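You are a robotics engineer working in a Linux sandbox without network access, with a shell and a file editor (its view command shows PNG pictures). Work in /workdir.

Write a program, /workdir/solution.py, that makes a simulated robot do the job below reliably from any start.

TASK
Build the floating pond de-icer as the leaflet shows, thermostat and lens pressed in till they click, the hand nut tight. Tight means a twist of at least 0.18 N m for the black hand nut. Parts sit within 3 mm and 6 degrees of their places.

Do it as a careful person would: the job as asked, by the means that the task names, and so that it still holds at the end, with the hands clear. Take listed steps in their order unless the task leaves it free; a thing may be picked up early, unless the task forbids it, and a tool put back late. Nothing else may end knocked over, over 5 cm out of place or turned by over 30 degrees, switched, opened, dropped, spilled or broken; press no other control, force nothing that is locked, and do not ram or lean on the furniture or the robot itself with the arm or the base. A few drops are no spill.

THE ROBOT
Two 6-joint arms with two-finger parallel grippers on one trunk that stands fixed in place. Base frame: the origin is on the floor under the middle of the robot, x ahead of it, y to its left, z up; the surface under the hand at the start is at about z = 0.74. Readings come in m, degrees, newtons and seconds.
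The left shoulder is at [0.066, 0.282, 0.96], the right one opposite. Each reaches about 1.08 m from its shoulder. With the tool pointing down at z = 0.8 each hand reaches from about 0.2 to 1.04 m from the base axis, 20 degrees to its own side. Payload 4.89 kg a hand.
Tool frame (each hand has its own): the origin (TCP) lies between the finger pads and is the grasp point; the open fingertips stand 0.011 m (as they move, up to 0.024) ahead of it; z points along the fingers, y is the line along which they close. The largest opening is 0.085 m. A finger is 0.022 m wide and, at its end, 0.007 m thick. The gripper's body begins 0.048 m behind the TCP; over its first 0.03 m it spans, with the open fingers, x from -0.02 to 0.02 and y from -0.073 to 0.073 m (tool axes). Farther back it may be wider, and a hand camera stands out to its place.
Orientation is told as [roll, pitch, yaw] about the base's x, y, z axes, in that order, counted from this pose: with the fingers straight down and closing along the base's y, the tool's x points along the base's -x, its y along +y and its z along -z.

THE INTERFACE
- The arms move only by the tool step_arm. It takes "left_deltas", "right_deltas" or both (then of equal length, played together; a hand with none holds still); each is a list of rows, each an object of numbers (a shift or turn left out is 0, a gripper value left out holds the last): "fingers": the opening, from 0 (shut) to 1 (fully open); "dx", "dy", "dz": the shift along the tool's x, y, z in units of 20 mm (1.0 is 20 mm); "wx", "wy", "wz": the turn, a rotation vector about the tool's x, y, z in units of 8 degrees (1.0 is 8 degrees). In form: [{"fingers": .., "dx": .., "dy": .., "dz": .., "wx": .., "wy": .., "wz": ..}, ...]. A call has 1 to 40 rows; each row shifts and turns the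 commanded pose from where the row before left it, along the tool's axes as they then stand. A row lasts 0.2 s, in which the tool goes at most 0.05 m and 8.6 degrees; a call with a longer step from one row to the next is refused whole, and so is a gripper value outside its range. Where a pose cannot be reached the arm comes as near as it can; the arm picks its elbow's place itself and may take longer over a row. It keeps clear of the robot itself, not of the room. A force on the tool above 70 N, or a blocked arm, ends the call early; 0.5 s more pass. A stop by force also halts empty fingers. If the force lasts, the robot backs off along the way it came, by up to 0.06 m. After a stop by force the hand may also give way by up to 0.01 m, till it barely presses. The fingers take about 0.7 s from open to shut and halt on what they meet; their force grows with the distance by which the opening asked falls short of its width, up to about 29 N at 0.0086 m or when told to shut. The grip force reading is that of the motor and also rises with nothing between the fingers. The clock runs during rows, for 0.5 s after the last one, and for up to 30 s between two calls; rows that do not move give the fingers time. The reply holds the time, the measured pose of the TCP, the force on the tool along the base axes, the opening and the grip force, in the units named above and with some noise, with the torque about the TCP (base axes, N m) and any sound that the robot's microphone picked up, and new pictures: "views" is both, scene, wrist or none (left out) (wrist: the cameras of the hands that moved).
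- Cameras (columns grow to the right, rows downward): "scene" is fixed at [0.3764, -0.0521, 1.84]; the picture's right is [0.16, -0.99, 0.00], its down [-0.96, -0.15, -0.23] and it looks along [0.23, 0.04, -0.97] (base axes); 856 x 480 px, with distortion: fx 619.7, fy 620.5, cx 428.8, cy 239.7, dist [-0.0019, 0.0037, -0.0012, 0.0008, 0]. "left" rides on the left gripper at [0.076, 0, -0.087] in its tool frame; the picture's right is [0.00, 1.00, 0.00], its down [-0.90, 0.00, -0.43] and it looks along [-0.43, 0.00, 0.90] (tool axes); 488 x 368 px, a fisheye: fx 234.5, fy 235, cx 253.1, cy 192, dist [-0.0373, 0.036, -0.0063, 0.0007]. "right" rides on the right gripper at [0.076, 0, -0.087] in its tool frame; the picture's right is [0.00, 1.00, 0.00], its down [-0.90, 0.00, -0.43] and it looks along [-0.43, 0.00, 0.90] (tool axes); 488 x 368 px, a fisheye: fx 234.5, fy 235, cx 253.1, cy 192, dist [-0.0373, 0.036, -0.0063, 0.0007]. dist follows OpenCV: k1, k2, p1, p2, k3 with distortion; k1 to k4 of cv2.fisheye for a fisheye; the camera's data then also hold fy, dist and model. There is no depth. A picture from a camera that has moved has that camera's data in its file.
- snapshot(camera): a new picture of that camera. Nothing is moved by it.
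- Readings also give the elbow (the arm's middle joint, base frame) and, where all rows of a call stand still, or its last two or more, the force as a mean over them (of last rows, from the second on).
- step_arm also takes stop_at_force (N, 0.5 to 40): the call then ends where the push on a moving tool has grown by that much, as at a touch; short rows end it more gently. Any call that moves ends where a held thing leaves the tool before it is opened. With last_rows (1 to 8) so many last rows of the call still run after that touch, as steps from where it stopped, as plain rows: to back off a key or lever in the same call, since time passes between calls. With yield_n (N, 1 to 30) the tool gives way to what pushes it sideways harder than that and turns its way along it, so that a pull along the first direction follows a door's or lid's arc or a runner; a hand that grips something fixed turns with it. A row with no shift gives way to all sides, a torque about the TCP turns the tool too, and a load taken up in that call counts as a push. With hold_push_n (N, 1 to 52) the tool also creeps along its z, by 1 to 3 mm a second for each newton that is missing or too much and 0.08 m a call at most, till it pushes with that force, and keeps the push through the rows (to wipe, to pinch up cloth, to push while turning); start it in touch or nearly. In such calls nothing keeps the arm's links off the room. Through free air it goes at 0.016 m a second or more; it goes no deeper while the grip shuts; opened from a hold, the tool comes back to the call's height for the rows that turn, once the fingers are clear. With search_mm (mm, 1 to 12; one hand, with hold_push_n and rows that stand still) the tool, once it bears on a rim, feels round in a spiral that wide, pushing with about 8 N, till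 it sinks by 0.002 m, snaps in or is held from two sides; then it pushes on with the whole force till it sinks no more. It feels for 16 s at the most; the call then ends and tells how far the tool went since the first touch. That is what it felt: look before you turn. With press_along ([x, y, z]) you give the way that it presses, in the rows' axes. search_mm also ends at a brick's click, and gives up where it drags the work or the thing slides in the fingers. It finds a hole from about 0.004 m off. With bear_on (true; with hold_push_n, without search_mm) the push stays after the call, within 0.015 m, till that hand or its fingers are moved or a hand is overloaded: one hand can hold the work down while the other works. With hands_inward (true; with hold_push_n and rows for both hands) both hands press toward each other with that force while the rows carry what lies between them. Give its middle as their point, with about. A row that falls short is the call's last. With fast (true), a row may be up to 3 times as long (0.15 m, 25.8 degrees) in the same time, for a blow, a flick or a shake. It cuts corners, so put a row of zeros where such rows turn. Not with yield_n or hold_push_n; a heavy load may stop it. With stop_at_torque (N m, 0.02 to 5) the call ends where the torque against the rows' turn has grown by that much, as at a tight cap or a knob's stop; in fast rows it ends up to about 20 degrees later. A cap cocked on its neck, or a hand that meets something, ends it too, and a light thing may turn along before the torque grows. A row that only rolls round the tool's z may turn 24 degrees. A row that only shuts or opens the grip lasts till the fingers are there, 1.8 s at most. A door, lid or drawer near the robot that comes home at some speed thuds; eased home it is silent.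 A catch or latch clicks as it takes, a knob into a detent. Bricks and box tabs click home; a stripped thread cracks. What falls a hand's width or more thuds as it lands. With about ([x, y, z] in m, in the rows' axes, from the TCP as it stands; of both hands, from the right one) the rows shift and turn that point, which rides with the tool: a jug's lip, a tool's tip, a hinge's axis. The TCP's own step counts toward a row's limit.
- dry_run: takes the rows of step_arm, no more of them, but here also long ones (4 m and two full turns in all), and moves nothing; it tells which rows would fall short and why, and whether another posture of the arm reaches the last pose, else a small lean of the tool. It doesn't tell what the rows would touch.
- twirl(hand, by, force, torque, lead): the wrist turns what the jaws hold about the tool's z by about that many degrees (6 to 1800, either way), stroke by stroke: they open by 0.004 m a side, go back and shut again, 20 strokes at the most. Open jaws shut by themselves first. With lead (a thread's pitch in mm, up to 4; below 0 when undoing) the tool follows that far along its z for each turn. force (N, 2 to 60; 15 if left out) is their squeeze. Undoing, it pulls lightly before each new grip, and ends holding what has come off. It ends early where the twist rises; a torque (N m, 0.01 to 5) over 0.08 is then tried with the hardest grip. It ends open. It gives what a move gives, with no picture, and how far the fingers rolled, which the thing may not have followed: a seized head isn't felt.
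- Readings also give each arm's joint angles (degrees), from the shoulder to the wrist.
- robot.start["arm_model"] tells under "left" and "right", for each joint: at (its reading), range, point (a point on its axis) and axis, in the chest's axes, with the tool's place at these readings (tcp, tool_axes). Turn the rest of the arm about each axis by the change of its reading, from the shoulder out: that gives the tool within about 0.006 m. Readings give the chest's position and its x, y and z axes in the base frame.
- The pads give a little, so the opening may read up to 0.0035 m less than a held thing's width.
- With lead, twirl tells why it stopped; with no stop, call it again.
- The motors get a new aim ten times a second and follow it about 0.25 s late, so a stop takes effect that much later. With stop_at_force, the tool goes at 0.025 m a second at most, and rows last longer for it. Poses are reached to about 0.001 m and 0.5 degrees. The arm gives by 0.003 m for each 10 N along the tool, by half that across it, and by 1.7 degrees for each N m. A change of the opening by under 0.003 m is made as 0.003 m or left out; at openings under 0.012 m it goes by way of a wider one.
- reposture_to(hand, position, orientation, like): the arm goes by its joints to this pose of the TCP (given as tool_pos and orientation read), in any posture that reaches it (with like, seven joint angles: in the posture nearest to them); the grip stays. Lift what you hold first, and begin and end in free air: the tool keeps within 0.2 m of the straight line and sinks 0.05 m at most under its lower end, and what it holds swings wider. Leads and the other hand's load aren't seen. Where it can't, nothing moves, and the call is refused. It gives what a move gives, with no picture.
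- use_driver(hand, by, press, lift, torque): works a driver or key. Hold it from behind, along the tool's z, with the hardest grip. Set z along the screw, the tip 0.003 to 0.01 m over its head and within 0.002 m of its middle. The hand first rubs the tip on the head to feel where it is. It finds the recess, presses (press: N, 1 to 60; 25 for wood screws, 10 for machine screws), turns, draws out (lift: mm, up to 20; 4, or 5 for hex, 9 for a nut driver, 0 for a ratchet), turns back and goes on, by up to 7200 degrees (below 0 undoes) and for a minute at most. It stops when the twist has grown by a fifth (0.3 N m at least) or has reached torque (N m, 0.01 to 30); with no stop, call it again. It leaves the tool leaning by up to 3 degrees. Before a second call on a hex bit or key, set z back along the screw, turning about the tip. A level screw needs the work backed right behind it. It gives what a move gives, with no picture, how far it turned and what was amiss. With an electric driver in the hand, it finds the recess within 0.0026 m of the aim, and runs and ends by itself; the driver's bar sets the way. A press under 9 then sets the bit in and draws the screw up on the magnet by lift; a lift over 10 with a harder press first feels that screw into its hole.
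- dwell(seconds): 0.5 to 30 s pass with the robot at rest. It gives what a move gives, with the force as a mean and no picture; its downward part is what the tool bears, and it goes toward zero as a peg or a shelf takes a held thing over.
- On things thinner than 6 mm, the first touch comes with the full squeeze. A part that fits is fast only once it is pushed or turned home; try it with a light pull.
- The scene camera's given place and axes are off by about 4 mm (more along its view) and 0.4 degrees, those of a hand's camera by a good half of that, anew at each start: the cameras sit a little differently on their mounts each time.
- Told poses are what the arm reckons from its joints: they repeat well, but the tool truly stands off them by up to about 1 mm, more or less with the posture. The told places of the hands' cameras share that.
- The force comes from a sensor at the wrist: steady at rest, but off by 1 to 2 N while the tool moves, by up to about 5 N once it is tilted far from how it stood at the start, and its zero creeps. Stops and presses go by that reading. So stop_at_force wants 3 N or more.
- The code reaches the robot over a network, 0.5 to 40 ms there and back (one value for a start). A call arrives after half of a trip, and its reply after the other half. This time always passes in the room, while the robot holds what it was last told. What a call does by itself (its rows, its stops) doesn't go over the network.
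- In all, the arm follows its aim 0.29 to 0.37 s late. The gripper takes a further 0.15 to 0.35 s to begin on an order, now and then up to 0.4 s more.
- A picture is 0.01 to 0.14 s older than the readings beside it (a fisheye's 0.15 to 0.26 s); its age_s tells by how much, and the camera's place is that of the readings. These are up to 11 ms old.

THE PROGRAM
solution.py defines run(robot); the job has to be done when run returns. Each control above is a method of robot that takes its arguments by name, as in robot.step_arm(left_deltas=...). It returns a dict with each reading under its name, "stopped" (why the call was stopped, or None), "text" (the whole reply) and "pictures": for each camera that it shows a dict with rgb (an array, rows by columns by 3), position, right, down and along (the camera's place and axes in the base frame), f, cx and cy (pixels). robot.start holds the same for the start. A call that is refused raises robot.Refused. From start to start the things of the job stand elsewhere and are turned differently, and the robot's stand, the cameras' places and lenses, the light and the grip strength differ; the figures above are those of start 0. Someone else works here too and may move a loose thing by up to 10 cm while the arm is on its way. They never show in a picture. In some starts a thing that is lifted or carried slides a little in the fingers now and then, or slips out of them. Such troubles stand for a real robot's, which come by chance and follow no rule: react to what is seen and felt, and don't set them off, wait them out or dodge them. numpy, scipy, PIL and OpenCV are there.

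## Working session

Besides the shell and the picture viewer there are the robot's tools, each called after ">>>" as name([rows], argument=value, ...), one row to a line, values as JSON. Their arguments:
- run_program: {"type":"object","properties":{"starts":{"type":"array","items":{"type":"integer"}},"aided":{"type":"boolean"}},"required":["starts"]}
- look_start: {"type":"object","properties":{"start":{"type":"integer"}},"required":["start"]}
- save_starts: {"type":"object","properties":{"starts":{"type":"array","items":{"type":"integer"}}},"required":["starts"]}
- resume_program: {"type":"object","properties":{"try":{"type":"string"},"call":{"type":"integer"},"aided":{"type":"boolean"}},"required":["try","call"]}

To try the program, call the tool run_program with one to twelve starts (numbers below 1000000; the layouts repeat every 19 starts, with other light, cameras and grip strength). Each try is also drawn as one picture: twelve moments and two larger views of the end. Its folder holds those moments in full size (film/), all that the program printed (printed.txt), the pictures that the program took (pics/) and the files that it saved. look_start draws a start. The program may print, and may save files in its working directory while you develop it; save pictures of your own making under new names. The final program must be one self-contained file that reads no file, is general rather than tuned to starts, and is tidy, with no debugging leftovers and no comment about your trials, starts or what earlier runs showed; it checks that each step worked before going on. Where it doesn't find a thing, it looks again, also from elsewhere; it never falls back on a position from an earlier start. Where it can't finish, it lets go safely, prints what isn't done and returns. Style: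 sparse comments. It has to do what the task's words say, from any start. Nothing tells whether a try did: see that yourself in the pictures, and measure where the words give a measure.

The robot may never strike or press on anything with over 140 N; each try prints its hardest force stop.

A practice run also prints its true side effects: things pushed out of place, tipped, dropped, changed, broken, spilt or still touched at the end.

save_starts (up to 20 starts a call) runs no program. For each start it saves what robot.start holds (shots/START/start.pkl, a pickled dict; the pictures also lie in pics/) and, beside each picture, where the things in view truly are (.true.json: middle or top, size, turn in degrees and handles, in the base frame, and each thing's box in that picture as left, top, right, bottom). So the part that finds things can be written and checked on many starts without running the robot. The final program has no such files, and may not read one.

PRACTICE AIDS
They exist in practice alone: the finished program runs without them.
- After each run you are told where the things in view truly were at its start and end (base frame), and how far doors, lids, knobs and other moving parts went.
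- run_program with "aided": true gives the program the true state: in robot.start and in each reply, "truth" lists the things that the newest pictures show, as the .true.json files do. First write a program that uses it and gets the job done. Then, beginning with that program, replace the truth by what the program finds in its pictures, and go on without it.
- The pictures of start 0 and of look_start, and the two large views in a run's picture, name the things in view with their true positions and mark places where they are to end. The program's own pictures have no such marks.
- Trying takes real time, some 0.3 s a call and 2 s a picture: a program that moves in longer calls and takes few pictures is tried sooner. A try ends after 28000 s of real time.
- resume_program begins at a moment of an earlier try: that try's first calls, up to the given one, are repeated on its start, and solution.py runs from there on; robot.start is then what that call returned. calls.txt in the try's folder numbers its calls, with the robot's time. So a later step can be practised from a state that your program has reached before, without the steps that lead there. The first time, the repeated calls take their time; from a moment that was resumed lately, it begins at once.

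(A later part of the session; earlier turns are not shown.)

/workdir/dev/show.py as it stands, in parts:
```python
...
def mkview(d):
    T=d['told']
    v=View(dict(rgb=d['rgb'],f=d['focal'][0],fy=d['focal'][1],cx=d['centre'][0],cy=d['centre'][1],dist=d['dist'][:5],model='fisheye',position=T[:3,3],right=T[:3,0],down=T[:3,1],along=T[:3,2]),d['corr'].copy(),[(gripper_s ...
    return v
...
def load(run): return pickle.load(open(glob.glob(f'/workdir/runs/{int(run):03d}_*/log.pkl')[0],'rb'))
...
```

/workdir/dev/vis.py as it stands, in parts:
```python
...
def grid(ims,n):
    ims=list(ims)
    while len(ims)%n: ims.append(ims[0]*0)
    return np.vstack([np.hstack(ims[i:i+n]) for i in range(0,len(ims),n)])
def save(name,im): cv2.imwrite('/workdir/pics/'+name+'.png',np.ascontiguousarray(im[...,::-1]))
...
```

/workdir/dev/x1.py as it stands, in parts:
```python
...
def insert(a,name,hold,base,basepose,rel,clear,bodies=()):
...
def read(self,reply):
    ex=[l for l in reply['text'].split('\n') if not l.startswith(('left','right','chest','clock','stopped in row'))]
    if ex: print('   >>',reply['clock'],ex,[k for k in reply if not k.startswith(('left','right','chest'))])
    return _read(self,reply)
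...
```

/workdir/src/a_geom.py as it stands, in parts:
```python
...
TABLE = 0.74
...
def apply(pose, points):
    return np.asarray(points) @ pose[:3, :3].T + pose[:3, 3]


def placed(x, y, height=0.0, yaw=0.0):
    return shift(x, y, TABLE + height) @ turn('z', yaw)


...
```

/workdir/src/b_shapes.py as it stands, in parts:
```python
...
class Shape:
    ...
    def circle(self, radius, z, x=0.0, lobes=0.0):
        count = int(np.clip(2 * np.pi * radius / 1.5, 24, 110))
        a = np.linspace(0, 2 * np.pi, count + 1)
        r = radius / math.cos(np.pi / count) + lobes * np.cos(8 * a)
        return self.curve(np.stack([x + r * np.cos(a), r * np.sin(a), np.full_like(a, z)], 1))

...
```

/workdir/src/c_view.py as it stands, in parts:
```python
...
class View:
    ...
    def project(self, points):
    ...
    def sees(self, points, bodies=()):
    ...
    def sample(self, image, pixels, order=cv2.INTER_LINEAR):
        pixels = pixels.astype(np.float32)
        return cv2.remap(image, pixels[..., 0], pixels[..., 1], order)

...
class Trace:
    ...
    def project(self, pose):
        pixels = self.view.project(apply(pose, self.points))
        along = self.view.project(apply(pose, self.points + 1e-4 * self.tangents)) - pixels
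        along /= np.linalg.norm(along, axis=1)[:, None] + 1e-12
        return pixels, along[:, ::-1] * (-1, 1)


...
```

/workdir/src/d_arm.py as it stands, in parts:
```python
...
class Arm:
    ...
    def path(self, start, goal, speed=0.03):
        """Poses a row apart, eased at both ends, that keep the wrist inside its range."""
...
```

>>> run_program(starts=[19,20,21,22,23,24,25,26,27,28], aided=true)

```text
start 19: the program ran to its end; ended at 17 s after 12 calls; force stops 0; side effects: none; picture: runs/011_start19/film.png
truly, at the start (base frame, m): slotted heater guard middle [0.576, -0.025, 0.79], turned 28.0 degrees; heating element middle [0.593, -0.237, 0.774], turned 156.0 degrees; ring float middle [0.636, 0.197, 0.759], turned -177.0 degrees; teal cover middle [0.878, -0.359, 0.748], turned -72.0 degrees; red thermostat middle [0.711, -0.357, 0.748], turned 24.0 degrees; black hand nut middle [0.624, -0.449, 0.749], turned 122.0 degrees; amber lens middle [0.792, 0.229, 0.748], turned 64.0 degrees
truly, at the end (base frame, m): slotted heater guard middle [0.576, -0.025, 0.79], turned 28.0 degrees; heating element middle [0.593, -0.237, 0.774], turned 156.0 degrees; ring float middle [0.636, 0.197, 0.759], turned -177.0 degrees; teal cover middle [0.878, -0.359, 0.748], turned -72.0 degrees; red thermostat middle [0.711, -0.357, 0.748], turned 24.0 degrees; black hand nut middle [0.624, -0.449, 0.749], turned 122.0 degrees; amber lens middle [0.792, 0.229, 0.748], turned 64.0 degrees
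[('slotted heater guard', [0.576, -0.025, 0.79], 28.0), ('heating element', [0.593, -0.237, 0.774], 156.0), ('ring float', [0.636, 0.197, 0.759], -177.0), ('teal cover', [0.878, -0.359, 0.748], -72.0), ('red thermostat', [0.711, -0.357, 0.748], 24.0), ('black hand nut', [0.624, -0.449, 0.749], 122.0), ('amber lens', [0.792, 0.229, 0.748], 64.0)]

start 20: the program ran to its end; ended at 18 s after 12 calls; force stops 0; side effects: none; picture: runs/011_start20/film.png
truly, at the start (base frame, m): slotted heater guard middle [0.832, -0.05, 0.79], turned 164.0 degrees; heating element middle [0.591, -0.123, 0.774], turned 2.0 degrees; ring float middle [0.78, 0.178, 0.759], turned -76.0 degrees; teal cover middle [0.749, -0.274, 0.748], turned -147.0 degrees; red thermostat middle [0.835, -0.41, 0.748], turned -44.0 degrees; black hand nut middle [0.783, -0.403, 0.749], turned 112.0 degrees; amber lens middle [0.842, 0.323, 0.748], turned -80.0 degrees
truly, at the end (base frame, m): slotted heater guard middle [0.832, -0.05, 0.79], turned 164.0 degrees; heating element middle [0.591, -0.123, 0.774], turned 2.0 degrees; ring float middle [0.78, 0.178, 0.759], turned -76.0 degrees; teal cover middle [0.749, -0.274, 0.748], turned -147.0 degrees; red thermostat middle [0.835, -0.41, 0.748], turned -44.0 degrees; black hand nut middle [0.783, -0.403, 0.749], turned 112.0 degrees; amber lens middle [0.842, 0.323, 0.748], turned -80.0 degrees
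[('slotted heater guard', [0.832, -0.05, 0.79], 164.0), ('heating element', [0.591, -0.123, 0.774], 2.0), ('ring float', [0.78, 0.178, 0.759], -76.0), ('teal cover', [0.749, -0.274, 0.748], -147.0), ('red thermostat', [0.835, -0.41, 0.748], -44.0), ('black hand nut', [0.783, -0.403, 0.749], 112.0), ('amber lens', [0.842, 0.323, 0.748], -80.0)]

start 21: the program ran to its end; ended at 18 s after 12 calls; force stops 0; side effects: none; picture: runs/011_start21/film.png
truly, at the start (base frame, m): slotted heater guard middle [0.697, -0.023, 0.79], turned -122.0 degrees; heating element middle [0.824, -0.446, 0.774], turned -57.0 degrees; ring float middle [0.692, 0.221, 0.759], turned -67.0 degrees; teal cover middle [0.744, -0.23, 0.748], turned 98.0 degrees; red thermostat middle [0.91, -0.201, 0.748], turned 114.0 degrees; black hand nut middle [0.894, -0.038, 0.749], turned 124.0 degrees; amber lens middle [0.855, 0.037, 0.748], turned 7.0 degrees
truly, at the end (base frame, m): slotted heater guard middle [0.697, -0.023, 0.79], turned -122.0 degrees; heating element middle [0.824, -0.446, 0.774], turned -57.0 degrees; ring float middle [0.692, 0.221, 0.759], turned -67.0 degrees; teal cover middle [0.744, -0.23, 0.748], turned 98.0 degrees; red thermostat middle [0.91, -0.201, 0.748], turned 114.0 degrees; black hand nut middle [0.894, -0.038, 0.749], turned 124.0 degrees; amber lens middle [0.855, 0.037, 0.748], turned 7.0 degrees
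[('slotted heater guard', [0.697, -0.023, 0.79], -122.0), ('heating element', [0.824, -0.446, 0.774], -57.0), ('ring float', [0.692, 0.221, 0.759], -67.0), ('teal cover', [0.744, -0.23, 0.748], 98.0), ('red thermostat', [0.91, -0.201, 0.748], 114.0), ('black hand nut', [0.894, -0.038, 0.749], 124.0), ('amber lens', [0.855, 0.037, 0.748], 7.0)]

start 22: the program ran to its end; ended at 18 s after 12 calls; force stops 0; side effects: none; picture: runs/011_start22/film.png
truly, at the start (base frame, m): slotted heater guard middle [0.743, 0.05, 0.79], turned -127.0 degrees; heating element middle [0.637, -0.238, 0.774], turned 42.0 degrees; ring float middle [0.8, 0.306, 0.759], turned 12.0 degrees; teal cover middle [0.673, -0.453, 0.748], turned -70.0 degrees; red thermostat middle [0.816, -0.204, 0.748], turned -36.0 degrees; black hand nut middle [0.778, -0.1, 0.749], turned 45.0 degrees; amber lens middle [0.875, 0.049, 0.748], turned 8.0 degrees
truly, at the end (base frame, m): slotted heater guard middle [0.743, 0.05, 0.79], turned -127.0 degrees; heating element middle [0.637, -0.238, 0.774], turned 42.0 degrees; ring float middle [0.8, 0.306, 0.759], turned 12.0 degrees; teal cover middle [0.673, -0.453, 0.748], turned -70.0 degrees; red thermostat middle [0.816, -0.204, 0.748], turned -36.0 degrees; black hand nut middle [0.778, -0.1, 0.749], turned 45.0 degrees; amber lens middle [0.875, 0.049, 0.748], turned 8.0 degrees
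[('slotted heater guard', [0.743, 0.05, 0.79], -127.0), ('heating element', [0.637, -0.238, 0.774], 42.0), ('ring float', [0.8, 0.306, 0.759], 12.0), ('teal cover', [0.673, -0.453, 0.748], -70.0), ('red thermostat', [0.816, -0.204, 0.748], -36.0), ('black hand nut', [0.778, -0.1, 0.749], 45.0), ('amber lens', [0.875, 0.049, 0.748], 8.0)]

start 23: the program ran to its end; ended at 18 s after 12 calls; force stops 0; side effects: none; picture: runs/011_start23/film.png
truly, at the start (base frame, m): slotted heater guard middle [0.774, 0.047, 0.79], turned -87.0 degrees; heating element middle [0.59, -0.035, 0.774], turned 1.0 degrees; ring float middle [0.662, 0.28, 0.759], turned -78.0 degrees; teal cover middle [0.869, -0.221, 0.748], turned 158.0 degrees; red thermostat middle [0.738, -0.261, 0.748], turned -6.0 degrees; black hand nut middle [0.745, -0.088, 0.749], turned 35.0 degrees; amber lens middle [0.839, 0.395, 0.748], turned 153.0 degrees
truly, at the end (base frame, m): slotted heater guard middle [0.774, 0.047, 0.79], turned -87.0 degrees; heating element middle [0.59, -0.035, 0.774], turned 1.0 degrees; ring float middle [0.662, 0.28, 0.759], turned -78.0 degrees; teal cover middle [0.869, -0.221, 0.748], turned 158.0 degrees; red thermostat middle [0.738, -0.261, 0.748], turned -6.0 degrees; black hand nut middle [0.745, -0.088, 0.749], turned 35.0 degrees; amber lens middle [0.839, 0.395, 0.748], turned 153.0 degrees
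[('slotted heater guard', [0.774, 0.047, 0.79], -87.0), ('heating element', [0.59, -0.035, 0.774], 1.0), ('ring float', [0.662, 0.28, 0.759], -78.0), ('teal cover', [0.869, -0.221, 0.748], 158.0), ('red thermostat', [0.738, -0.261, 0.748], -6.0), ('black hand nut', [0.745, -0.088, 0.749], 35.0), ('amber lens', [0.839, 0.395, 0.748], 153.0)]

start 24: the program ran to its end; ended at 17 s after 12 calls; force stops 0; side effects: none; picture: runs/011_start24/film.png
truly, at the start (base frame, m): slotted heater guard middle [0.781, -0.042, 0.79], turned -101.0 degrees; heating element middle [0.558, -0.194, 0.774], turned -1.0 degrees; ring float middle [0.688, 0.184, 0.759], turned 10.0 degrees; teal cover middle [0.752, -0.243, 0.748], turned 126.0 degrees; red thermostat middle [0.668, -0.412, 0.748], turned 59.0 degrees; black hand nut middle [0.512, -0.319, 0.749], turned -114.0 degrees; amber lens middle [0.765, 0.351, 0.748], turned 66.0 degrees
truly, at the end (base frame, m): slotted heater guard middle [0.781, -0.042, 0.79], turned -101.0 degrees; heating element middle [0.558, -0.194, 0.774], turned -1.0 degrees; ring float middle [0.688, 0.184, 0.759], turned 10.0 degrees; teal cover middle [0.752, -0.243, 0.748], turned 126.0 degrees; red thermostat middle [0.668, -0.412, 0.748], turned 59.0 degrees; black hand nut middle [0.512, -0.319, 0.749], turned -114.0 degrees; amber lens middle [0.765, 0.351, 0.748], turned 66.0 degrees
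[('slotted heater guard', [0.781, -0.042, 0.79], -101.0), ('heating element', [0.558, -0.194, 0.774], -1.0), ('ring float', [0.688, 0.184, 0.759], 10.0), ('teal cover', [0.752, -0.243, 0.748], 126.0), ('red thermostat', [0.668, -0.412, 0.748], 59.0), ('black hand nut', [0.512, -0.319, 0.749], -114.0), ('amber lens', [0.765, 0.351, 0.748], 66.0)]

start 25: the program ran to its end; ended at 19 s after 12 calls; force stops 0; side effects: none; picture: runs/011_start25/film.png
truly, at the start (base frame, m): slotted heater guard middle [0.828, 0.095, 0.79], turned -92.0 degrees; heating element middle [0.667, -0.071, 0.774], turned -115.0 degrees; ring float middle [0.766, 0.297, 0.759], turned -81.0 degrees; teal cover middle [0.838, -0.097, 0.748], turned -110.0 degrees; red thermostat middle [0.617, 0.077, 0.748], turned -88.0 degrees; black hand nut middle [0.761, -0.213, 0.749], turned 15.0 degrees; amber lens middle [0.708, 0.138, 0.748], turned -14.0 degrees
truly, at the end (base frame, m): slotted heater guard middle [0.828, 0.095, 0.79], turned -92.0 degrees; heating element middle [0.667, -0.071, 0.774], turned -115.0 degrees; ring float middle [0.766, 0.297, 0.759], turned -81.0 degrees; teal cover middle [0.838, -0.097, 0.748], turned -110.0 degrees; red thermostat middle [0.617, 0.077, 0.748], turned -88.0 degrees; black hand nut middle [0.761, -0.213, 0.749], turned 15.0 degrees; amber lens middle [0.708, 0.138, 0.748], turned -14.0 degrees
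[('slotted heater guard', [0.828, 0.095, 0.79], -92.0), ('heating element', [0.667, -0.071, 0.774], -115.0), ('ring float', [0.766, 0.297, 0.759], -81.0), ('teal cover', [0.838, -0.097, 0.748], -110.0), ('red thermostat', [0.617, 0.077, 0.748], -88.0), ('black hand nut', [0.761, -0.213, 0.749], 15.0), ('amber lens', [0.708, 0.138, 0.748], -14.0)]

start 26: the program ran to its end; ended at 19 s after 12 calls; force stops 0; side effects: none; picture: runs/011_start26/film.png
truly, at the start (base frame, m): slotted heater guard middle [0.75, 0.069, 0.79], turned -85.0 degrees; heating element middle [0.557, -0.027, 0.774], turned 12.0 degrees; ring float middle [0.597, 0.314, 0.759], turned -119.0 degrees; teal cover middle [0.773, -0.104, 0.748], turned -166.0 degrees; red thermostat middle [0.707, -0.206, 0.748], turned -11.0 degrees; black hand nut middle [0.599, -0.178, 0.749], turned 118.0 degrees; amber lens middle [0.758, 0.287, 0.748], turned -152.0 degrees
truly, at the end (base frame, m): slotted heater guard middle [0.75, 0.069, 0.79], turned -85.0 degrees; heating element middle [0.557, -0.027, 0.774], turned 12.0 degrees; ring float middle [0.597, 0.314, 0.759], turned -119.0 degrees; teal cover middle [0.773, -0.104, 0.748], turned -166.0 degrees; red thermostat middle [0.707, -0.206, 0.748], turned -11.0 degrees; black hand nut middle [0.599, -0.178, 0.749], turned 118.0 degrees; amber lens middle [0.758, 0.287, 0.748], turned -152.0 degrees
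[('slotted heater guard', [0.75, 0.069, 0.79], -85.0), ('heating element', [0.557, -0.027, 0.774], 12.0), ('ring float', [0.597, 0.314, 0.759], -119.0), ('teal cover', [0.773, -0.104, 0.748], -166.0), ('red thermostat', [0.707, -0.206, 0.748], -11.0), ('black hand nut', [0.599, -0.178, 0.749], 118.0), ('amber lens', [0.758, 0.287, 0.748], -152.0)]

start 27: the program ran to its end; ended at 18 s after 12 calls; force stops 0; side effects: none; picture: runs/011_start27/film.png
truly, at the start (base frame, m): slotted heater guard middle [0.687, -0.082, 0.79], turned -170.0 degrees; heating element middle [0.725, -0.265, 0.774], turned -78.0 degrees; ring float middle [0.754, 0.115, 0.759], turned -178.0 degrees; teal cover middle [0.87, -0.3, 0.748], turned -105.0 degrees; red thermostat middle [0.576, -0.284, 0.748], turned 25.0 degrees; black hand nut middle [0.856, -0.443, 0.749], turned 70.0 degrees; amber lens middle [0.703, 0.263, 0.748], turned 29.0 degrees
truly, at the end (base frame, m): slotted heater guard middle [0.687, -0.082, 0.79], turned -170.0 degrees; heating element middle [0.725, -0.265, 0.774], turned -78.0 degrees; ring float middle [0.754, 0.115, 0.759], turned -178.0 degrees; teal cover middle [0.87, -0.3, 0.748], turned -105.0 degrees; red thermostat middle [0.576, -0.284, 0.748], turned 25.0 degrees; black hand nut middle [0.856, -0.443, 0.749], turned 70.0 degrees; amber lens middle [0.703, 0.263, 0.748], turned 29.0 degrees
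[('slotted heater guard', [0.687, -0.082, 0.79], -170.0), ('heating element', [0.725, -0.265, 0.774], -78.0), ('ring float', [0.754, 0.115, 0.759], -178.0), ('teal cover', [0.87, -0.3, 0.748], -105.0), ('red thermostat', [0.576, -0.284, 0.748], 25.0), ('black hand nut', [0.856, -0.443, 0.749], 70.0), ('amber lens', [0.703, 0.263, 0.748], 29.0)]

start 28: the program ran to its end; ended at 18 s after 12 calls; force stops 0; side effects: none; picture: runs/011_start28/film.png
truly, at the start (base frame, m): slotted heater guard middle [0.819, 0.088, 0.79], turned -97.0 degrees; heating element middle [0.758, -0.097, 0.774], turned -8.0 degrees; ring float middle [0.758, 0.308, 0.759], turned -94.0 degrees; teal cover middle [0.916, -0.123, 0.748], turned -102.0 degrees; red thermostat middle [0.794, -0.286, 0.748], turned 76.0 degrees; black hand nut middle [0.9, -0.292, 0.749], turned -157.0 degrees; amber lens middle [0.896, 0.328, 0.748], turned 105.0 degrees
truly, at the end (base frame, m): slotted heater guard middle [0.819, 0.088, 0.79], turned -97.0 degrees; heating element middle [0.758, -0.097, 0.774], turned -8.0 degrees; ring float middle [0.758, 0.308, 0.759], turned -94.0 degrees; teal cover middle [0.916, -0.123, 0.748], turned -102.0 degrees; red thermostat middle [0.794, -0.286, 0.748], turned 76.0 degrees; black hand nut middle [0.9, -0.292, 0.749], turned -157.0 degrees; amber lens middle [0.896, 0.328, 0.748], turned 105.0 degrees
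[('slotted heater guard', [0.819, 0.088, 0.79], -97.0), ('heating element', [0.758, -0.097, 0.774], -8.0), ('ring float', [0.758, 0.308, 0.759], -94.0), ('teal cover', [0.916, -0.123, 0.748], -102.0), ('red thermostat', [0.794, -0.286, 0.748], 76.0), ('black hand nut', [0.9, -0.292, 0.749], -157.0), ('amber lens', [0.896, 0.328, 0.748], 105.0)]
```

>>> run_program(starts=[29,30,31,32,33,34,35,36,37], aided=false)

```text
start 29: the program crashed; ended at 18 s after 12 calls; force stops 0; side effects: none; picture: runs/012_start29/film.png
truly, at the start (base frame, m): slotted heater guard middle [0.593, 0.016, 0.79], turned 91.0 degrees; heating element middle [0.545, -0.173, 0.774], turned -86.0 degrees; ring float middle [0.529, 0.214, 0.759], turned -83.0 degrees; teal cover middle [0.717, -0.246, 0.748], turned -97.0 degrees; red thermostat middle [0.754, -0.016, 0.748], turned -180.0 degrees; black hand nut middle [0.661, -0.367, 0.749], turned -106.0 degrees; amber lens middle [0.811, 0.21, 0.748], turned 137.0 degrees
truly, at the end (base frame, m): slotted heater guard middle [0.593, 0.016, 0.79], turned 91.0 degrees; heating element middle [0.545, -0.173, 0.774], turned -86.0 degrees; ring float middle [0.529, 0.214, 0.759], turned -83.0 degrees; teal cover middle [0.717, -0.246, 0.748], turned -97.0 degrees; red thermostat middle [0.754, -0.016, 0.748], turned -180.0 degrees; black hand nut middle [0.661, -0.367, 0.749], turned -106.0 degrees; amber lens middle [0.811, 0.21, 0.748], turned 137.0 degrees
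Traceback (most recent call last):
  File "solution.py", line 657, in run
    print([(t['name'],t['centre'],t['yaw']) for t in robot.start['truth']])
                                                     ~~~~~~~~~~~^^^^^^^^^
KeyError: 'truth'

start 30: the program crashed; ended at 18 s after 12 calls; force stops 0; side effects: none; picture: runs/012_start30/film.png
truly, at the start (base frame, m): slotted heater guard middle [0.739, -0.078, 0.79], turned -91.0 degrees; heating element middle [0.599, -0.239, 0.774], turned 164.0 degrees; ring float middle [0.728, 0.136, 0.759], turned -114.0 degrees; teal cover middle [0.808, -0.241, 0.748], turned 75.0 degrees; red thermostat middle [0.673, -0.47, 0.748], turned -164.0 degrees; black hand nut middle [0.705, -0.422, 0.749], turned -20.0 degrees; amber lens middle [0.872, 0.269, 0.748], turned 84.0 degrees; leaflet middle [0.999, -0.1, 0.873], turned -90.0 degrees
truly, at the end (base frame, m): slotted heater guard middle [0.739, -0.078, 0.79], turned -91.0 degrees; heating element middle [0.599, -0.239, 0.774], turned 164.0 degrees; ring float middle [0.728, 0.136, 0.759], turned -114.0 degrees; teal cover middle [0.808, -0.241, 0.748], turned 75.0 degrees; red thermostat middle [0.673, -0.47, 0.748], turned -164.0 degrees; black hand nut middle [0.705, -0.422, 0.749], turned -20.0 degrees; amber lens middle [0.872, 0.269, 0.748], turned 84.0 degrees
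Traceback (most recent call last):
  File "solution.py", line 657, in run
    print([(t['name'],t['centre'],t['yaw']) for t in robot.start['truth']])
                                                     ~~~~~~~~~~~^^^^^^^^^
KeyError: 'truth'

start 31: the program crashed; ended at 19 s after 12 calls; force stops 0; side effects: none; picture: runs/012_start31/film.png
truly, at the start (base frame, m): slotted heater guard middle [0.711, -0.009, 0.79], turned 156.0 degrees; heating element middle [0.661, -0.264, 0.774], turned -88.0 degrees; ring float middle [0.707, 0.225, 0.759], turned 71.0 degrees; teal cover middle [0.844, -0.41, 0.748], turned -86.0 degrees; red thermostat middle [0.671, -0.424, 0.748], turned 7.0 degrees; black hand nut middle [0.615, -0.453, 0.749], turned -148.0 degrees; amber lens middle [0.836, -0.003, 0.748], turned -160.0 degrees; leaflet middle [0.991, -0.097, 0.873], turned -90.0 degrees
truly, at the end (base frame, m): slotted heater guard middle [0.711, -0.009, 0.79], turned 156.0 degrees; heating element middle [0.661, -0.264, 0.774], turned -88.0 degrees; ring float middle [0.707, 0.225, 0.759], turned 71.0 degrees; teal cover middle [0.844, -0.41, 0.748], turned -86.0 degrees; red thermostat middle [0.671, -0.424, 0.748], turned 7.0 degrees; black hand nut middle [0.615, -0.453, 0.749], turned -148.0 degrees; amber lens middle [0.836, -0.003, 0.748], turned -160.0 degrees
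Traceback (most recent call last):
  File "solution.py", line 657, in run
    print([(t['name'],t['centre'],t['yaw']) for t in robot.start['truth']])
                                                     ~~~~~~~~~~~^^^^^^^^^
KeyError: 'truth'

start 32: the program crashed; ended at 19 s after 12 calls; force stops 0; side effects: none; picture: runs/012_start32/film.png
truly, at the start (base frame, m): slotted heater guard middle [0.795, 0.005, 0.79], turned -86.0 degrees; heating element middle [0.714, -0.177, 0.774], turned -134.0 degrees; ring float middle [0.706, 0.225, 0.759], turned -73.0 degrees; teal cover middle [0.608, -0.345, 0.748], turned -178.0 degrees; red thermostat middle [0.912, -0.12, 0.748], turned -94.0 degrees; black hand nut middle [0.852, -0.378, 0.749], turned -44.0 degrees; amber lens middle [1.001, 0.229, 0.748], turned -173.0 degrees
truly, at the end (base frame, m): slotted heater guard middle [0.795, 0.005, 0.79], turned -86.0 degrees; heating element middle [0.714, -0.177, 0.774], turned -134.0 degrees; ring float middle [0.706, 0.225, 0.759], turned -73.0 degrees; teal cover middle [0.608, -0.345, 0.748], turned -178.0 degrees; red thermostat middle [0.912, -0.12, 0.748], turned -94.0 degrees; black hand nut middle [0.852, -0.378, 0.749], turned -44.0 degrees; amber lens middle [1.001, 0.229, 0.748], turned -173.0 degrees
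Traceback (most recent call last):
  File "solution.py", line 657, in run
    print([(t['name'],t['centre'],t['yaw']) for t in robot.start['truth']])
                                                     ~~~~~~~~~~~^^^^^^^^^
KeyError: 'truth'

start 33: the program crashed; ended at 18 s after 12 calls; force stops 0; side effects: none; picture: runs/012_start33/film.png
truly, at the start (base frame, m): slotted heater guard middle [0.772, 0.106, 0.79], turned -85.0 degrees; heating element middle [0.64, -0.063, 0.774], turned -153.0 degrees; ring float middle [0.763, 0.334, 0.759], turned -140.0 degrees; teal cover middle [0.802, -0.084, 0.748], turned -85.0 degrees; red thermostat middle [0.899, 0.112, 0.748], turned -25.0 degrees; black hand nut middle [0.735, -0.215, 0.749], turned -15.0 degrees; amber lens middle [0.853, 0.548, 0.748], turned -151.0 degrees
truly, at the end (base frame, m): slotted heater guard middle [0.772, 0.106, 0.79], turned -85.0 degrees; heating element middle [0.64, -0.063, 0.774], turned -153.0 degrees; ring float middle [0.763, 0.334, 0.759], turned -140.0 degrees; teal cover middle [0.802, -0.084, 0.748], turned -85.0 degrees; red thermostat middle [0.899, 0.112, 0.748], turned -25.0 degrees; black hand nut middle [0.735, -0.215, 0.749], turned -15.0 degrees; amber lens middle [0.853, 0.548, 0.748], turned -151.0 degrees
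Traceback (most recent call last):
  File "solution.py", line 657, in run
    print([(t['name'],t['centre'],t['yaw']) for t in robot.start['truth']])
                                                     ~~~~~~~~~~~^^^^^^^^^
KeyError: 'truth'

start 34: the program crashed; ended at 17 s after 12 calls; force stops 0; side effects: none; picture: runs/012_start34/film.png
truly, at the start (base frame, m): slotted heater guard middle [0.677, -0.061, 0.79], turned -82.0 degrees; heating element middle [0.506, -0.138, 0.774], turned -69.0 degrees; ring float middle [0.685, 0.156, 0.759], turned 175.0 degrees; teal cover middle [0.668, -0.31, 0.748], turned -128.0 degrees; red thermostat middle [0.792, 0.011, 0.748], turned 139.0 degrees; black hand nut middle [0.839, -0.327, 0.749], turned 172.0 degrees; amber lens middle [0.869, 0.2, 0.748], turned 14.0 degrees; leaflet middle [0.949, -0.05, 0.873], turned -90.0 degrees
truly, at the end (base frame, m): slotted heater guard middle [0.677, -0.061, 0.79], turned -82.0 degrees; heating element middle [0.506, -0.138, 0.774], turned -69.0 degrees; ring float middle [0.685, 0.156, 0.759], turned 175.0 degrees; teal cover middle [0.668, -0.31, 0.748], turned -128.0 degrees; red thermostat middle [0.792, 0.011, 0.748], turned 139.0 degrees; black hand nut middle [0.839, -0.327, 0.749], turned 172.0 degrees
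Traceback (most recent call last):
  File "solution.py", line 657, in run
    print([(t['name'],t['centre'],t['yaw']) for t in robot.start['truth']])
                                                     ~~~~~~~~~~~^^^^^^^^^
KeyError: 'truth'

start 35: the program crashed; ended at 18 s after 12 calls; force stops 0; side effects: none; picture: runs/012_start35/film.png
truly, at the start (base frame, m): slotted heater guard middle [0.623, -0.041, 0.79], turned -135.0 degrees; heating element middle [0.433, -0.027, 0.774], turned -95.0 degrees; ring float middle [0.508, 0.216, 0.759], turned -68.0 degrees; teal cover middle [0.745, -0.346, 0.748], turned 41.0 degrees; red thermostat middle [0.604, -0.192, 0.748], turned 25.0 degrees; black hand nut middle [0.528, -0.382, 0.749], turned 76.0 degrees; amber lens middle [0.75, 0.324, 0.748], turned 176.0 degrees; leaflet middle [0.899, 0.0, 0.873], turned -90.0 degrees
truly, at the end (base frame, m): slotted heater guard middle [0.623, -0.041, 0.79], turned -135.0 degrees; heating element middle [0.433, -0.027, 0.774], turned -95.0 degrees; ring float middle [0.508, 0.216, 0.759], turned -68.0 degrees; teal cover middle [0.745, -0.346, 0.748], turned 41.0 degrees; red thermostat middle [0.604, -0.192, 0.748], turned 25.0 degrees; black hand nut middle [0.528, -0.382, 0.749], turned 76.0 degrees; amber lens middle [0.75, 0.324, 0.748], turned 176.0 degrees
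Traceback (most recent call last):
  File "solution.py", line 657, in run
    print([(t['name'],t['centre'],t['yaw']) for t in robot.start['truth']])
                                                     ~~~~~~~~~~~^^^^^^^^^
KeyError: 'truth'

start 36: the program crashed; ended at 19 s after 12 calls; force stops 0; side effects: none; picture: runs/012_start36/film.png
truly, at the start (base frame, m): slotted heater guard middle [0.814, 0.098, 0.79], turned -18.0 degrees; heating element middle [0.706, -0.109, 0.774], turned -52.0 degrees; ring float middle [0.779, 0.394, 0.759], turned 114.0 degrees; teal cover middle [0.905, -0.265, 0.748], turned -175.0 degrees; red thermostat middle [0.75, -0.22, 0.748], turned -71.0 degrees; black hand nut middle [0.832, -0.162, 0.749], turned -19.0 degrees; amber lens middle [0.676, 0.072, 0.748], turned 31.0 degrees
truly, at the end (base frame, m): slotted heater guard middle [0.814, 0.098, 0.79], turned -18.0 degrees; heating element middle [0.706, -0.109, 0.774], turned -52.0 degrees; ring float middle [0.779, 0.394, 0.759], turned 114.0 degrees; teal cover middle [0.905, -0.265, 0.748], turned -175.0 degrees; red thermostat middle [0.75, -0.22, 0.748], turned -71.0 degrees; black hand nut middle [0.832, -0.162, 0.749], turned -19.0 degrees; amber lens middle [0.676, 0.072, 0.748], turned 31.0 degrees
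Traceback (most recent call last):
  File "solution.py", line 657, in run
    print([(t['name'],t['centre'],t['yaw']) for t in robot.start['truth']])
                                                     ~~~~~~~~~~~^^^^^^^^^
KeyError: 'truth'

start 37: the program crashed; ended at 17 s after 12 calls; force stops 0; side effects: none; picture: runs/012_start37/film.png
truly, at the start (base frame, m): slotted heater guard middle [0.714, -0.105, 0.79], turned -91.0 degrees; heating element middle [0.487, -0.195, 0.774], turned 78.0 degrees; ring float middle [0.622, 0.117, 0.759], turned -64.0 degrees; teal cover middle [0.752, -0.295, 0.748], turned -113.0 degrees; red thermostat middle [0.598, -0.453, 0.748], turned 34.0 degrees; black hand nut middle [0.535, -0.453, 0.749], turned 146.0 degrees; amber lens middle [0.77, 0.195, 0.748], turned -169.0 degrees; leaflet middle [0.94, 0.022, 0.873], turned -88.0 degrees
truly, at the end (base frame, m): slotted heater guard middle [0.714, -0.105, 0.79], turned -91.0 degrees; heating element middle [0.487, -0.195, 0.774], turned 78.0 degrees; ring float middle [0.622, 0.117, 0.759], turned -64.0 degrees; teal cover middle [0.752, -0.295, 0.748], turned -113.0 degrees; red thermostat middle [0.598, -0.453, 0.748], turned 34.0 degrees; black hand nut middle [0.535, -0.453, 0.749], turned 146.0 degrees; amber lens middle [0.77, 0.195, 0.748], turned -169.0 degrees
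Traceback (most recent call last):
  File "solution.py", line 657, in run
    print([(t['name'],t['centre'],t['yaw']) for t in robot.start['truth']])
                                                     ~~~~~~~~~~~^^^^^^^^^
KeyError: 'truth'
```

```bash
cd /workdir; cat > dev/sv.py <<'EOF'
import sys,pickle,glob,json
sys.path.insert(0,'/workdir/dev')
from show import *
def survey(start):
    f=sorted(glob.glob(f'/workdir/runs/01[12]_start{start}/log.pkl'))[-1]
    return [mkview(l[1]) for l in pickle.load(open(f,'rb'))]
KEYS={'guard':'guard','element':'element','float':'float','cover':'cover','thermostat':'thermostat','nut':'nut','lens':'lens','leaflet':'leaflet'}
def truth(start):
    out={}
    for f in glob.glob(f'/workdir/shots/{start%19}/pics/*.true.json'):
        d=json.load(open(f))
        for t in (d if isinstance(d,list) else d.get('things',d)):
            for k in KEYS:
                if t['name'].endswith(k): out[k]=t
    return out
EOF
python -c "
import sys; sys.path.insert(0,'dev')
from sv import *
print(truth(19))
save('a',grid([v.rgb for s in (21,23) for v in survey(s)],3))"
```

```text
{'guard': {'name': 'slotted heater guard', 'centre': [0.576, -0.025, 0.79], 'size': [0.146, 0.146, 0.101], 'yaw': 28.0, 'tilt': 0, 'foot_top_z': [0.74, 0.841], 'box': [59, 60, 133, 146]}, 'element': {'name': 'heating element', 'centre': [0.593, -0.237, 0.774], 'size': [0.111, 0.111, 0.071], 'yaw': 156.0, 'tilt': 0, 'foot_top_z': [0.739, 0.81], 'box': [11, 98, 59, 151]}, 'float': {'name': 'ring float', 'centre': [0.636, 0.197, 0.759], 'size': [0.176, 0.176, 0.038], 'yaw': -177.0, 'tilt': 0, 'foot_top_z': [0.74, 0.778], 'box': [143, 73, 240, 170]}, 'cover': {'name': 'teal cover', 'centre': [0.878, -0.359, 0.748], 'size': [0.116, 0.116, 0.017], 'yaw': -72.0, 'tilt': 0,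 'foot_top_z': [0.74, 0.757], 'box': [32, 202, 57, 234]}, 'thermostat': {'name': 'red thermostat', 'centre': [0.711, -0.357, 0.748], 'size': [0.016, 0.016, 0.025], 'yaw': 24.0, 'tilt': 90, 'foot_top_z': [0.74, 0.756], 'box': [22, 165, 30, 175]}, 'nut': {'name': 'black hand nut', 'centre': [0.624, -0.45, 0.749], 'size': [0.034, 0.034, 0.019], 'yaw': 122.0, 'tilt': 0, 'foot_top_z': [0.74, 0.759], 'box': [-1, 138, 9, 152]}, 'lens': {'name': 'amber lens', 'centre': [0.792, 0.228, 0.748], 'size': [0.016, 0.016, 0.022], 'yaw': 64.0, 'tilt': 90, 'foot_top_z': [0.74, 0.756], 'box': [208, 192, 219, 201]}}
```

View /workdir/pics/a.png

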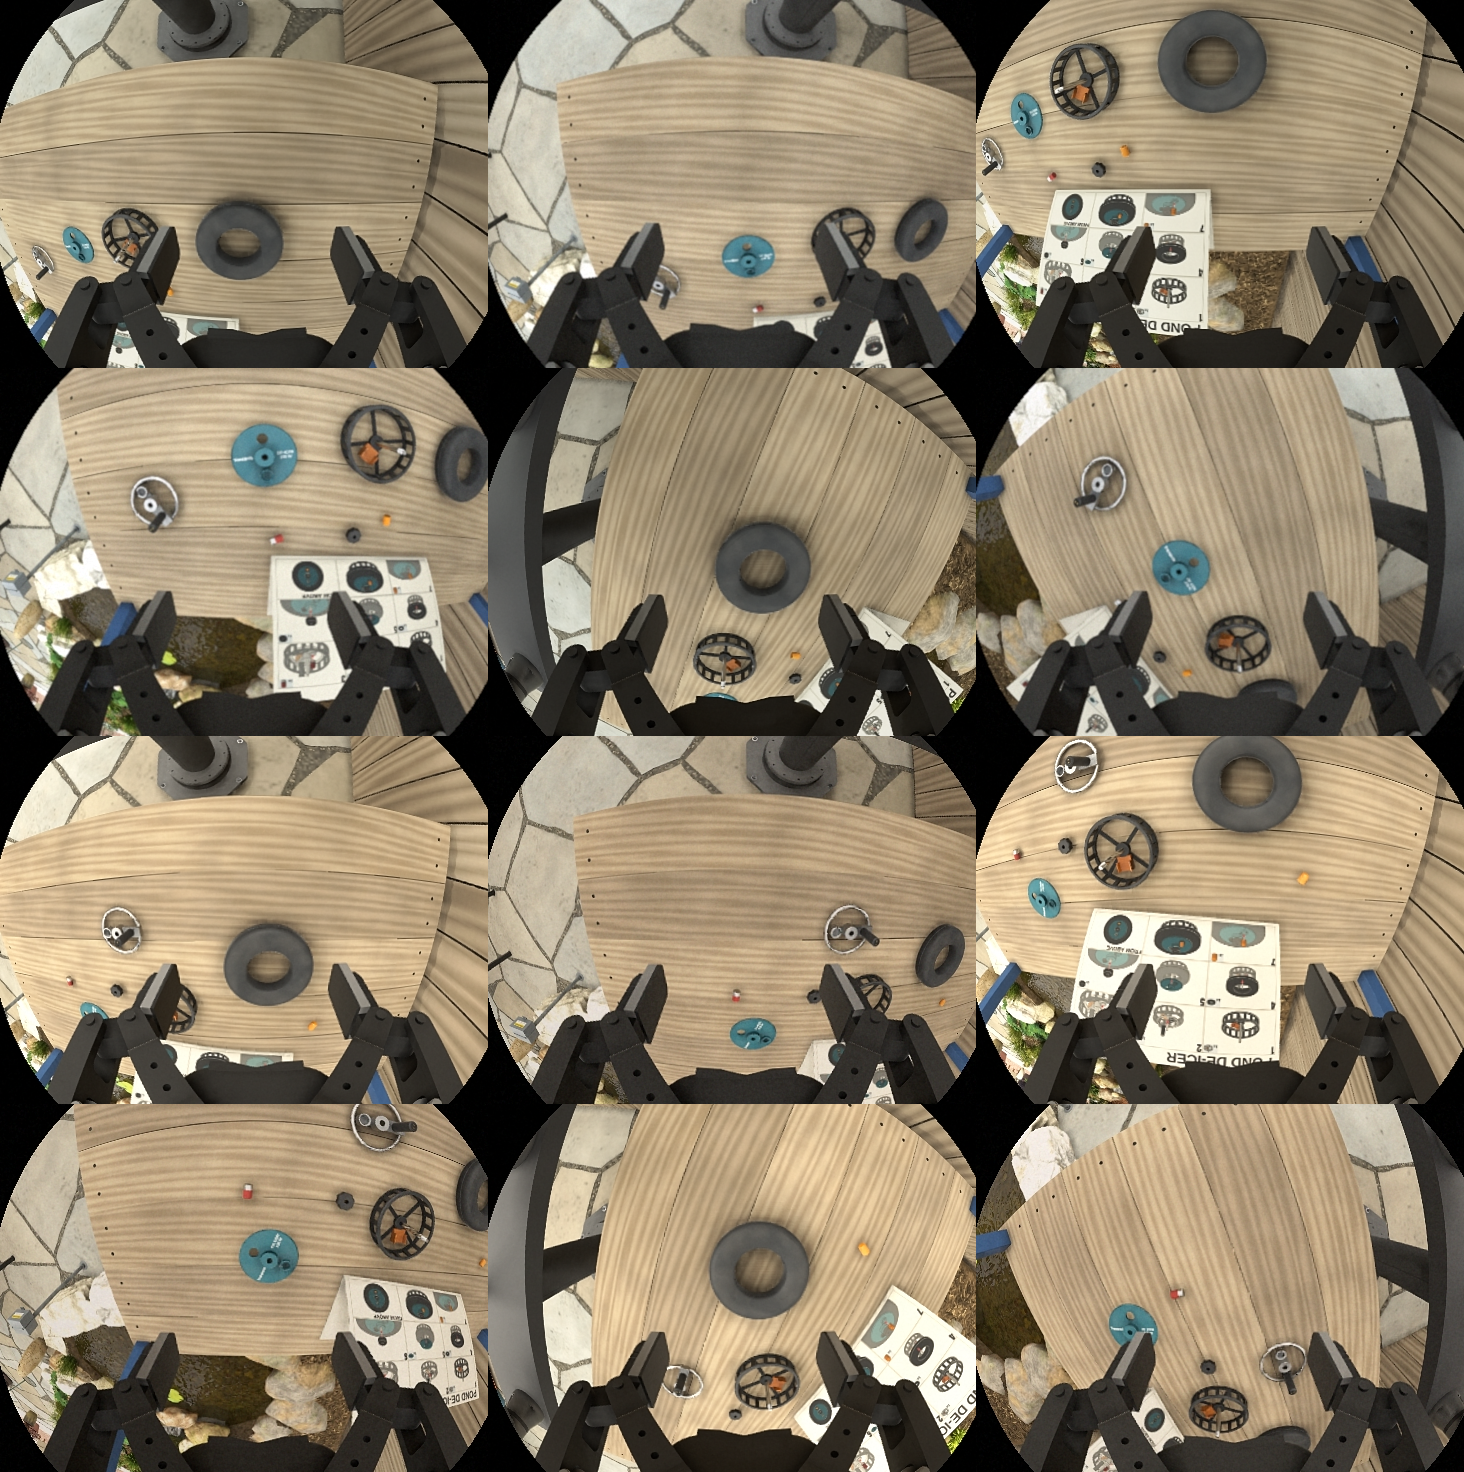

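```bash
cd /workdir; cat > dev/colstat.py <<'EOF'
import sys; sys.path.insert(0,'/workdir/dev')
from sv import *
import matplotlib; matplotlib.use('Agg'); import matplotlib.pyplot as plt
def logc(rgb):
    l=np.log(rgb.astype(np.float32)+8); return np.stack([l[...,0]-l[...,1],l[...,1]-l[...,2],np.log(rgb.astype(np.float32).mean(-1)+8)],-1)
D={}
for s in range(19,38):
    T=truth(s)
    for i,v in enumerate(survey(s)[:4]):
        L=logc(v.rgb)
        g=np.stack(np.meshgrid(np.arange(.5,.85,.01),np.arange(-.4,.4,.01),[TABLE]),-1).reshape(-1,3)
        g=g[v.sees(g)]
        w=v.sample(L,v.project(g)[None])[0]; wood=np.median(w,0); D.setdefault('woodabs',[]).append(wood[None]); D.setdefault('wood',[]).append(w[::40]-wood)
        def add(k,P):
            P=np.atleast_2d(P); P=P[v.sees(P)]
            if len(P): D.setdefault(k,[]).append(v.sample(L,v.project(P)[None])[0]-wood)
        def pose(k): t=T[k]; return placed(*t['centre'][:2],0,t['yaw']+90)
        add('red',apply(pose('thermostat'),[[0,-.005,.008]])); add('amber',apply(pose('lens'),[[0,0,.008]]))
        add('nut',apply(pose('nut'),[[.008,0,.015],[-.008,0,.015]])); add('teal',apply(pose('cover'),[[.03,.03,.004],[-.03,-.03,.004]]))
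        add('orange',apply(pose('guard'),[[.028,0,.011]])); add('float',apply(pose('float'),[[.065,0,.038],[0,.065,.038],[-.065,0,.038]]))
        add('metal',apply(pose('element'),[[0,.0515,.006],[0,-.0515,.006],[-.0515,0,.006],[0,.01,.022]]))
        add('post',apply(pose('element'),[[.0325,0,.05]]))
        if 'leaflet' in T and i>1:
            t=T['leaflet']; P=placed(*t['centre'][:2],0,t['yaw']+90); add('white',apply(P,[[-.092,y,.008] for y in (-.15,-.05,.05,.15)]))
f,ax=plt.subplots(1,2,figsize=(16,8))
for k,d in D.items():
    d=np.vstack(d); print(k,np.round(np.percentile(d,[3,50,97],axis=0).T,2).tolist())
    if k!='woodabs': ax[0].plot(d[:,0],d[:,1],'.',label=k,ms=4); ax[1].plot(d[:,0]+d[:,1],d[:,2],'.',ms=4)
ax[0].legend(); plt.tight_layout(); plt.savefig('pics/a.png',dpi=90)
print([(s,truth(s).get('leaflet',{}).get('centre'),truth(s).get('leaflet',{}).get('yaw'),truth(s).get('leaflet',{}).get('size')) for s in range(19,38)])
EOF
python dev/colstat.py
```

```text
Traceback (most recent call last):
  File "/workdir/dev/colstat.py", line 3, in <module>
    import matplotlib; matplotlib.use('Agg'); import matplotlib.pyplot as plt
    ^^^^^^^^^^^^^^^^^
ModuleNotFoundError: No module named 'matplotlib'
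```

```bash
cd /workdir; python - <<'EOF'
s=open('dev/colstat.py').read()
s=s.replace("import matplotlib; matplotlib.use('Agg'); import matplotlib.pyplot as plt\n","")
s=s.replace("f,ax=plt.subplots(1,2,figsize=(16,8))","im=np.full((700,1400,3),255,np.uint8); C=dict(wood=(180,140,90),red=(255,0,0),amber=(255,190,0),nut=(0,0,0),teal=(0,160,160),orange=(255,100,0),float=(90,90,160),metal=(150,150,150),post=(120,0,120),white=(0,200,0))")
s=s.replace("ax[0].plot(d[:,0],d[:,1],'.',label=k,ms=4); ax[1].plot(d[:,0]+d[:,1],d[:,2],'.',ms=4)","[ (cv2.circle(im,(int(350+p[0]*300),int(450-p[1]*300)),2,C[k],-1),cv2.circle(im,(int(1050+(p[0]+p[1])*200),int(150-p[2]*300)),2,C[k],-1)) for p in d]")
s=s.replace("ax[0].legend(); plt.tight_layout(); plt.savefig('pics/a.png',dpi=90)","save('a',im)")
open('dev/colstat.py','w').write(s)
EOF
python dev/colstat.py
```

```text
woodabs [[0.08, 0.12, 0.16], [0.12, 0.2, 0.25], [4.8, 4.98, 5.19]]
wood [[-0.13, 0.0, 0.03], [-0.2, -0.0, 0.04], [-1.06, -0.0, 0.24]]
red [[-0.08, 0.59, 0.73], [-0.16, -0.09, 0.03], [-1.04, -0.32, 0.26]]
amber [[-0.08, 0.29, 0.36], [-0.16, 0.66, 1.06], [-1.29, -0.03, 0.14]]
nut [[-0.12, -0.09, -0.02], [-0.21, -0.17, -0.09], [-1.12, -0.56, -0.35]]
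teal [[-0.61, -0.52, -0.1], [-0.28, -0.26, -0.14], [-0.91, -0.16, -0.04]]
orange [[-0.11, 0.37, 0.41], [-0.16, 0.29, 0.38], [-1.42, -0.28, -0.12]]
float [[-0.13, -0.11, -0.08], [-0.21, -0.18, -0.13], [-0.77, -0.63, -0.47]]
metal [[-0.11, -0.08, -0.01], [-0.19, -0.14, -0.03], [-0.68, 0.16, 0.42]]
post [[-0.12, -0.06, -0.02], [-0.19, -0.12, -0.02], [-1.22, -0.9, -0.31]]
white [[-0.09, -0.09, -0.08], [-0.13, -0.11, -0.1], [-0.17, 0.31, 0.43]]
[(19, None, None, None), (20, None, None, None), (21, None, None, None), (22, None, None, None), (23, None, None, None), (24, None, None, None), (25, None, None, None), (26, [0.969, 0.022, 0.873], -86.0, [0.42, 0.193, 0.265]), (27, None, None, None), (28, None, None, None), (29, [0.949, 0.0, 0.873], -90.0, [0.42, 0.193, 0.265]), (30, None, None, None), (31, None, None, None), (32, None, None, None), (33, None, None, None), (34, None, None, None), (35, None, None, None), (36, None, None, None), (37, [0.94, 0.022, 0.873], -88.0, [0.42, 0.193, 0.265])]
```

View /workdir/pics/a.png

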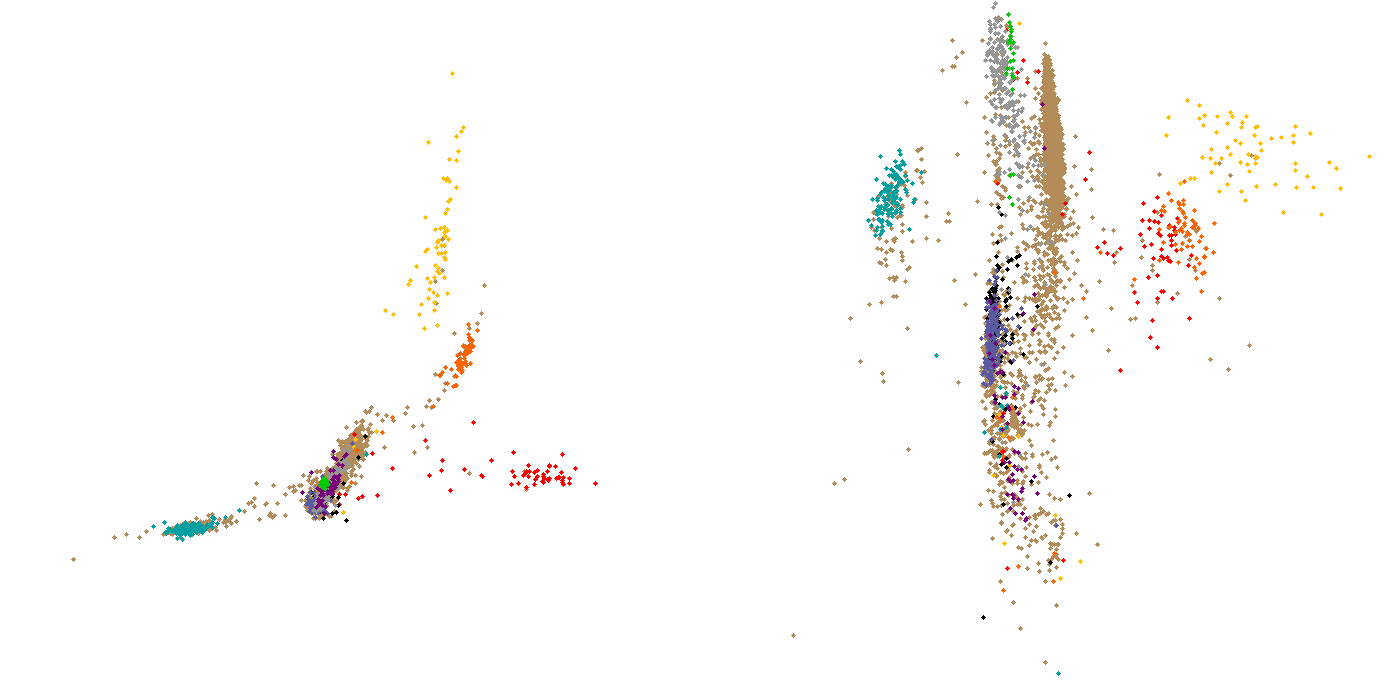

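```bash
cd /workdir; for r in 3 4 5 6; do python dev/show.py $r; done; python - <<'EOF'
import sys; sys.path.insert(0,'/workdir/dev')
from sv import *
ims=[]
for s,c,yaw in ((26,(.969,.022),-86),(29,(.949,0),-90),(37,(.94,.022),-88),(30,(.999,-.1),-90)):
    for v in survey(s)[2:4]:
        P=placed(*c,0,yaw+90); im=cv2.resize(v.rgb,None,fx=1.5,fy=1.5)
        for top,col in ((0,(255,0,0)),(.0965,(0,255,0))):
            for y in (-.21,.21):
                for p in v.project(apply(P,np.linspace([-.0965,y,0],[top,y,.265],25))): cv2.circle(im,tuple(int(x) for x in (p+.5)*1.5),1,col,-1)
            for p in v.project(apply(P,np.linspace([top,-.21,.265],[top,.21,.265],25))): cv2.circle(im,tuple(int(x) for x in (p+.5)*1.5),1,col,-1)
        for x in (-.0965,.0965):
            for p in v.project(apply(P,np.linspace([x,-.21,0],[x,.21,0],25))): cv2.circle(im,tuple(int(x) for x in (p+.5)*1.5),1,(0,0,255),-1)
        ims.append(im[200:])
save('a',grid(ims,2))
EOF
```

```text
[(0, 'study', 'guard'), (1, 'study', 'guard'), (2, 'held', 'guard'), (3, 'calib', 'guard'), (4, 'calib', 'guard'), (5, 'calib', 'guard'), (6, 'calib', 'guard'), (7, 'study', 'element'), (8, 'study', 'element'), (9, 'held', 'element'), (10, 'held', 'element'), (11, 'insert', 'element'), (12, 'held', 'element'), (13, 'insert', 'element'), (14, 'in', 'element'), (15, 'study', 'element'), (16, 'study', 'thermostat'), (17, 'study', 'thermostat'), (18, 'held', 'thermostat'), (19, 'study', 'thermostat'), (20, 'study', 'thermostat'), (21, 'study', 'thermostat'), (22, 'held', 'thermostat'), (23, 'stand', 'thermostat'), (24, 'study', 'thermostat'), (25, 'study', 'thermostat'), (26, 'study', 'thermostat'), (27, 'held', 'thermostat'), (28, 'held', 'thermostat'), (29, 'insert', 'thermostat'), (30, 'held', 'thermostat'),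 (31, 'insert', 'thermostat'), (32, 'touch', 'thermostat'), (33, 'searched', 'thermostat'), (34, 'free', 'thermostat'), (35, 'done', 'thermostat')]
[(0, 'calib', 'guard'), (1, 'calib', 'guard'), (2, 'calib', 'guard'), (3, 'calib', 'guard'), (4, 'study', 'float'), (5, 'study', 'float'), (6, 'held', 'float'), (7, 'held', 'float'), (8, 'insert', 'float'), (9, 'held', 'float'), (10, 'insert', 'float'), (11, 'in', 'float'), (12, 'study', 'float'), (13, 'study', 'element'), (14, 'study', 'float'), (15, 'study', 'cover'), (16, 'study', 'cover'), (17, 'held', 'cover'), (18, 'held', 'cover'), (19, 'insert', 'cover'), (20, 'in', 'cover'), (21, 'study', 'cover'), (22, 'study', 'nut'), (23, 'study', 'nut'), (24, 'held', 'nut'), (25, 'held', 'nut'), (26, 'insert', 'nut'), (27, 'held', 'nut'), (28, 'insert', 'nut'), (29, 'in', 'nut')]Traceback (most recent call last):
  File "/workdir/dev/show.py", line 25, in <module>
    if len(sys.argv)==2: print([(i,l[0],l[2][0][0] if l[2] else '') for i,l in enumerate(L)])
                                        ~~~~^^^
KeyError: 0
Traceback (most recent call last):
  File "/workdir/dev/show.py", line 25, in <module>
    if len(sys.argv)==2: print([(i,l[0],l[2][0][0] if l[2] else '') for i,l in enumerate(L)])
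                                        ~~~~^^^
KeyError: 0
```

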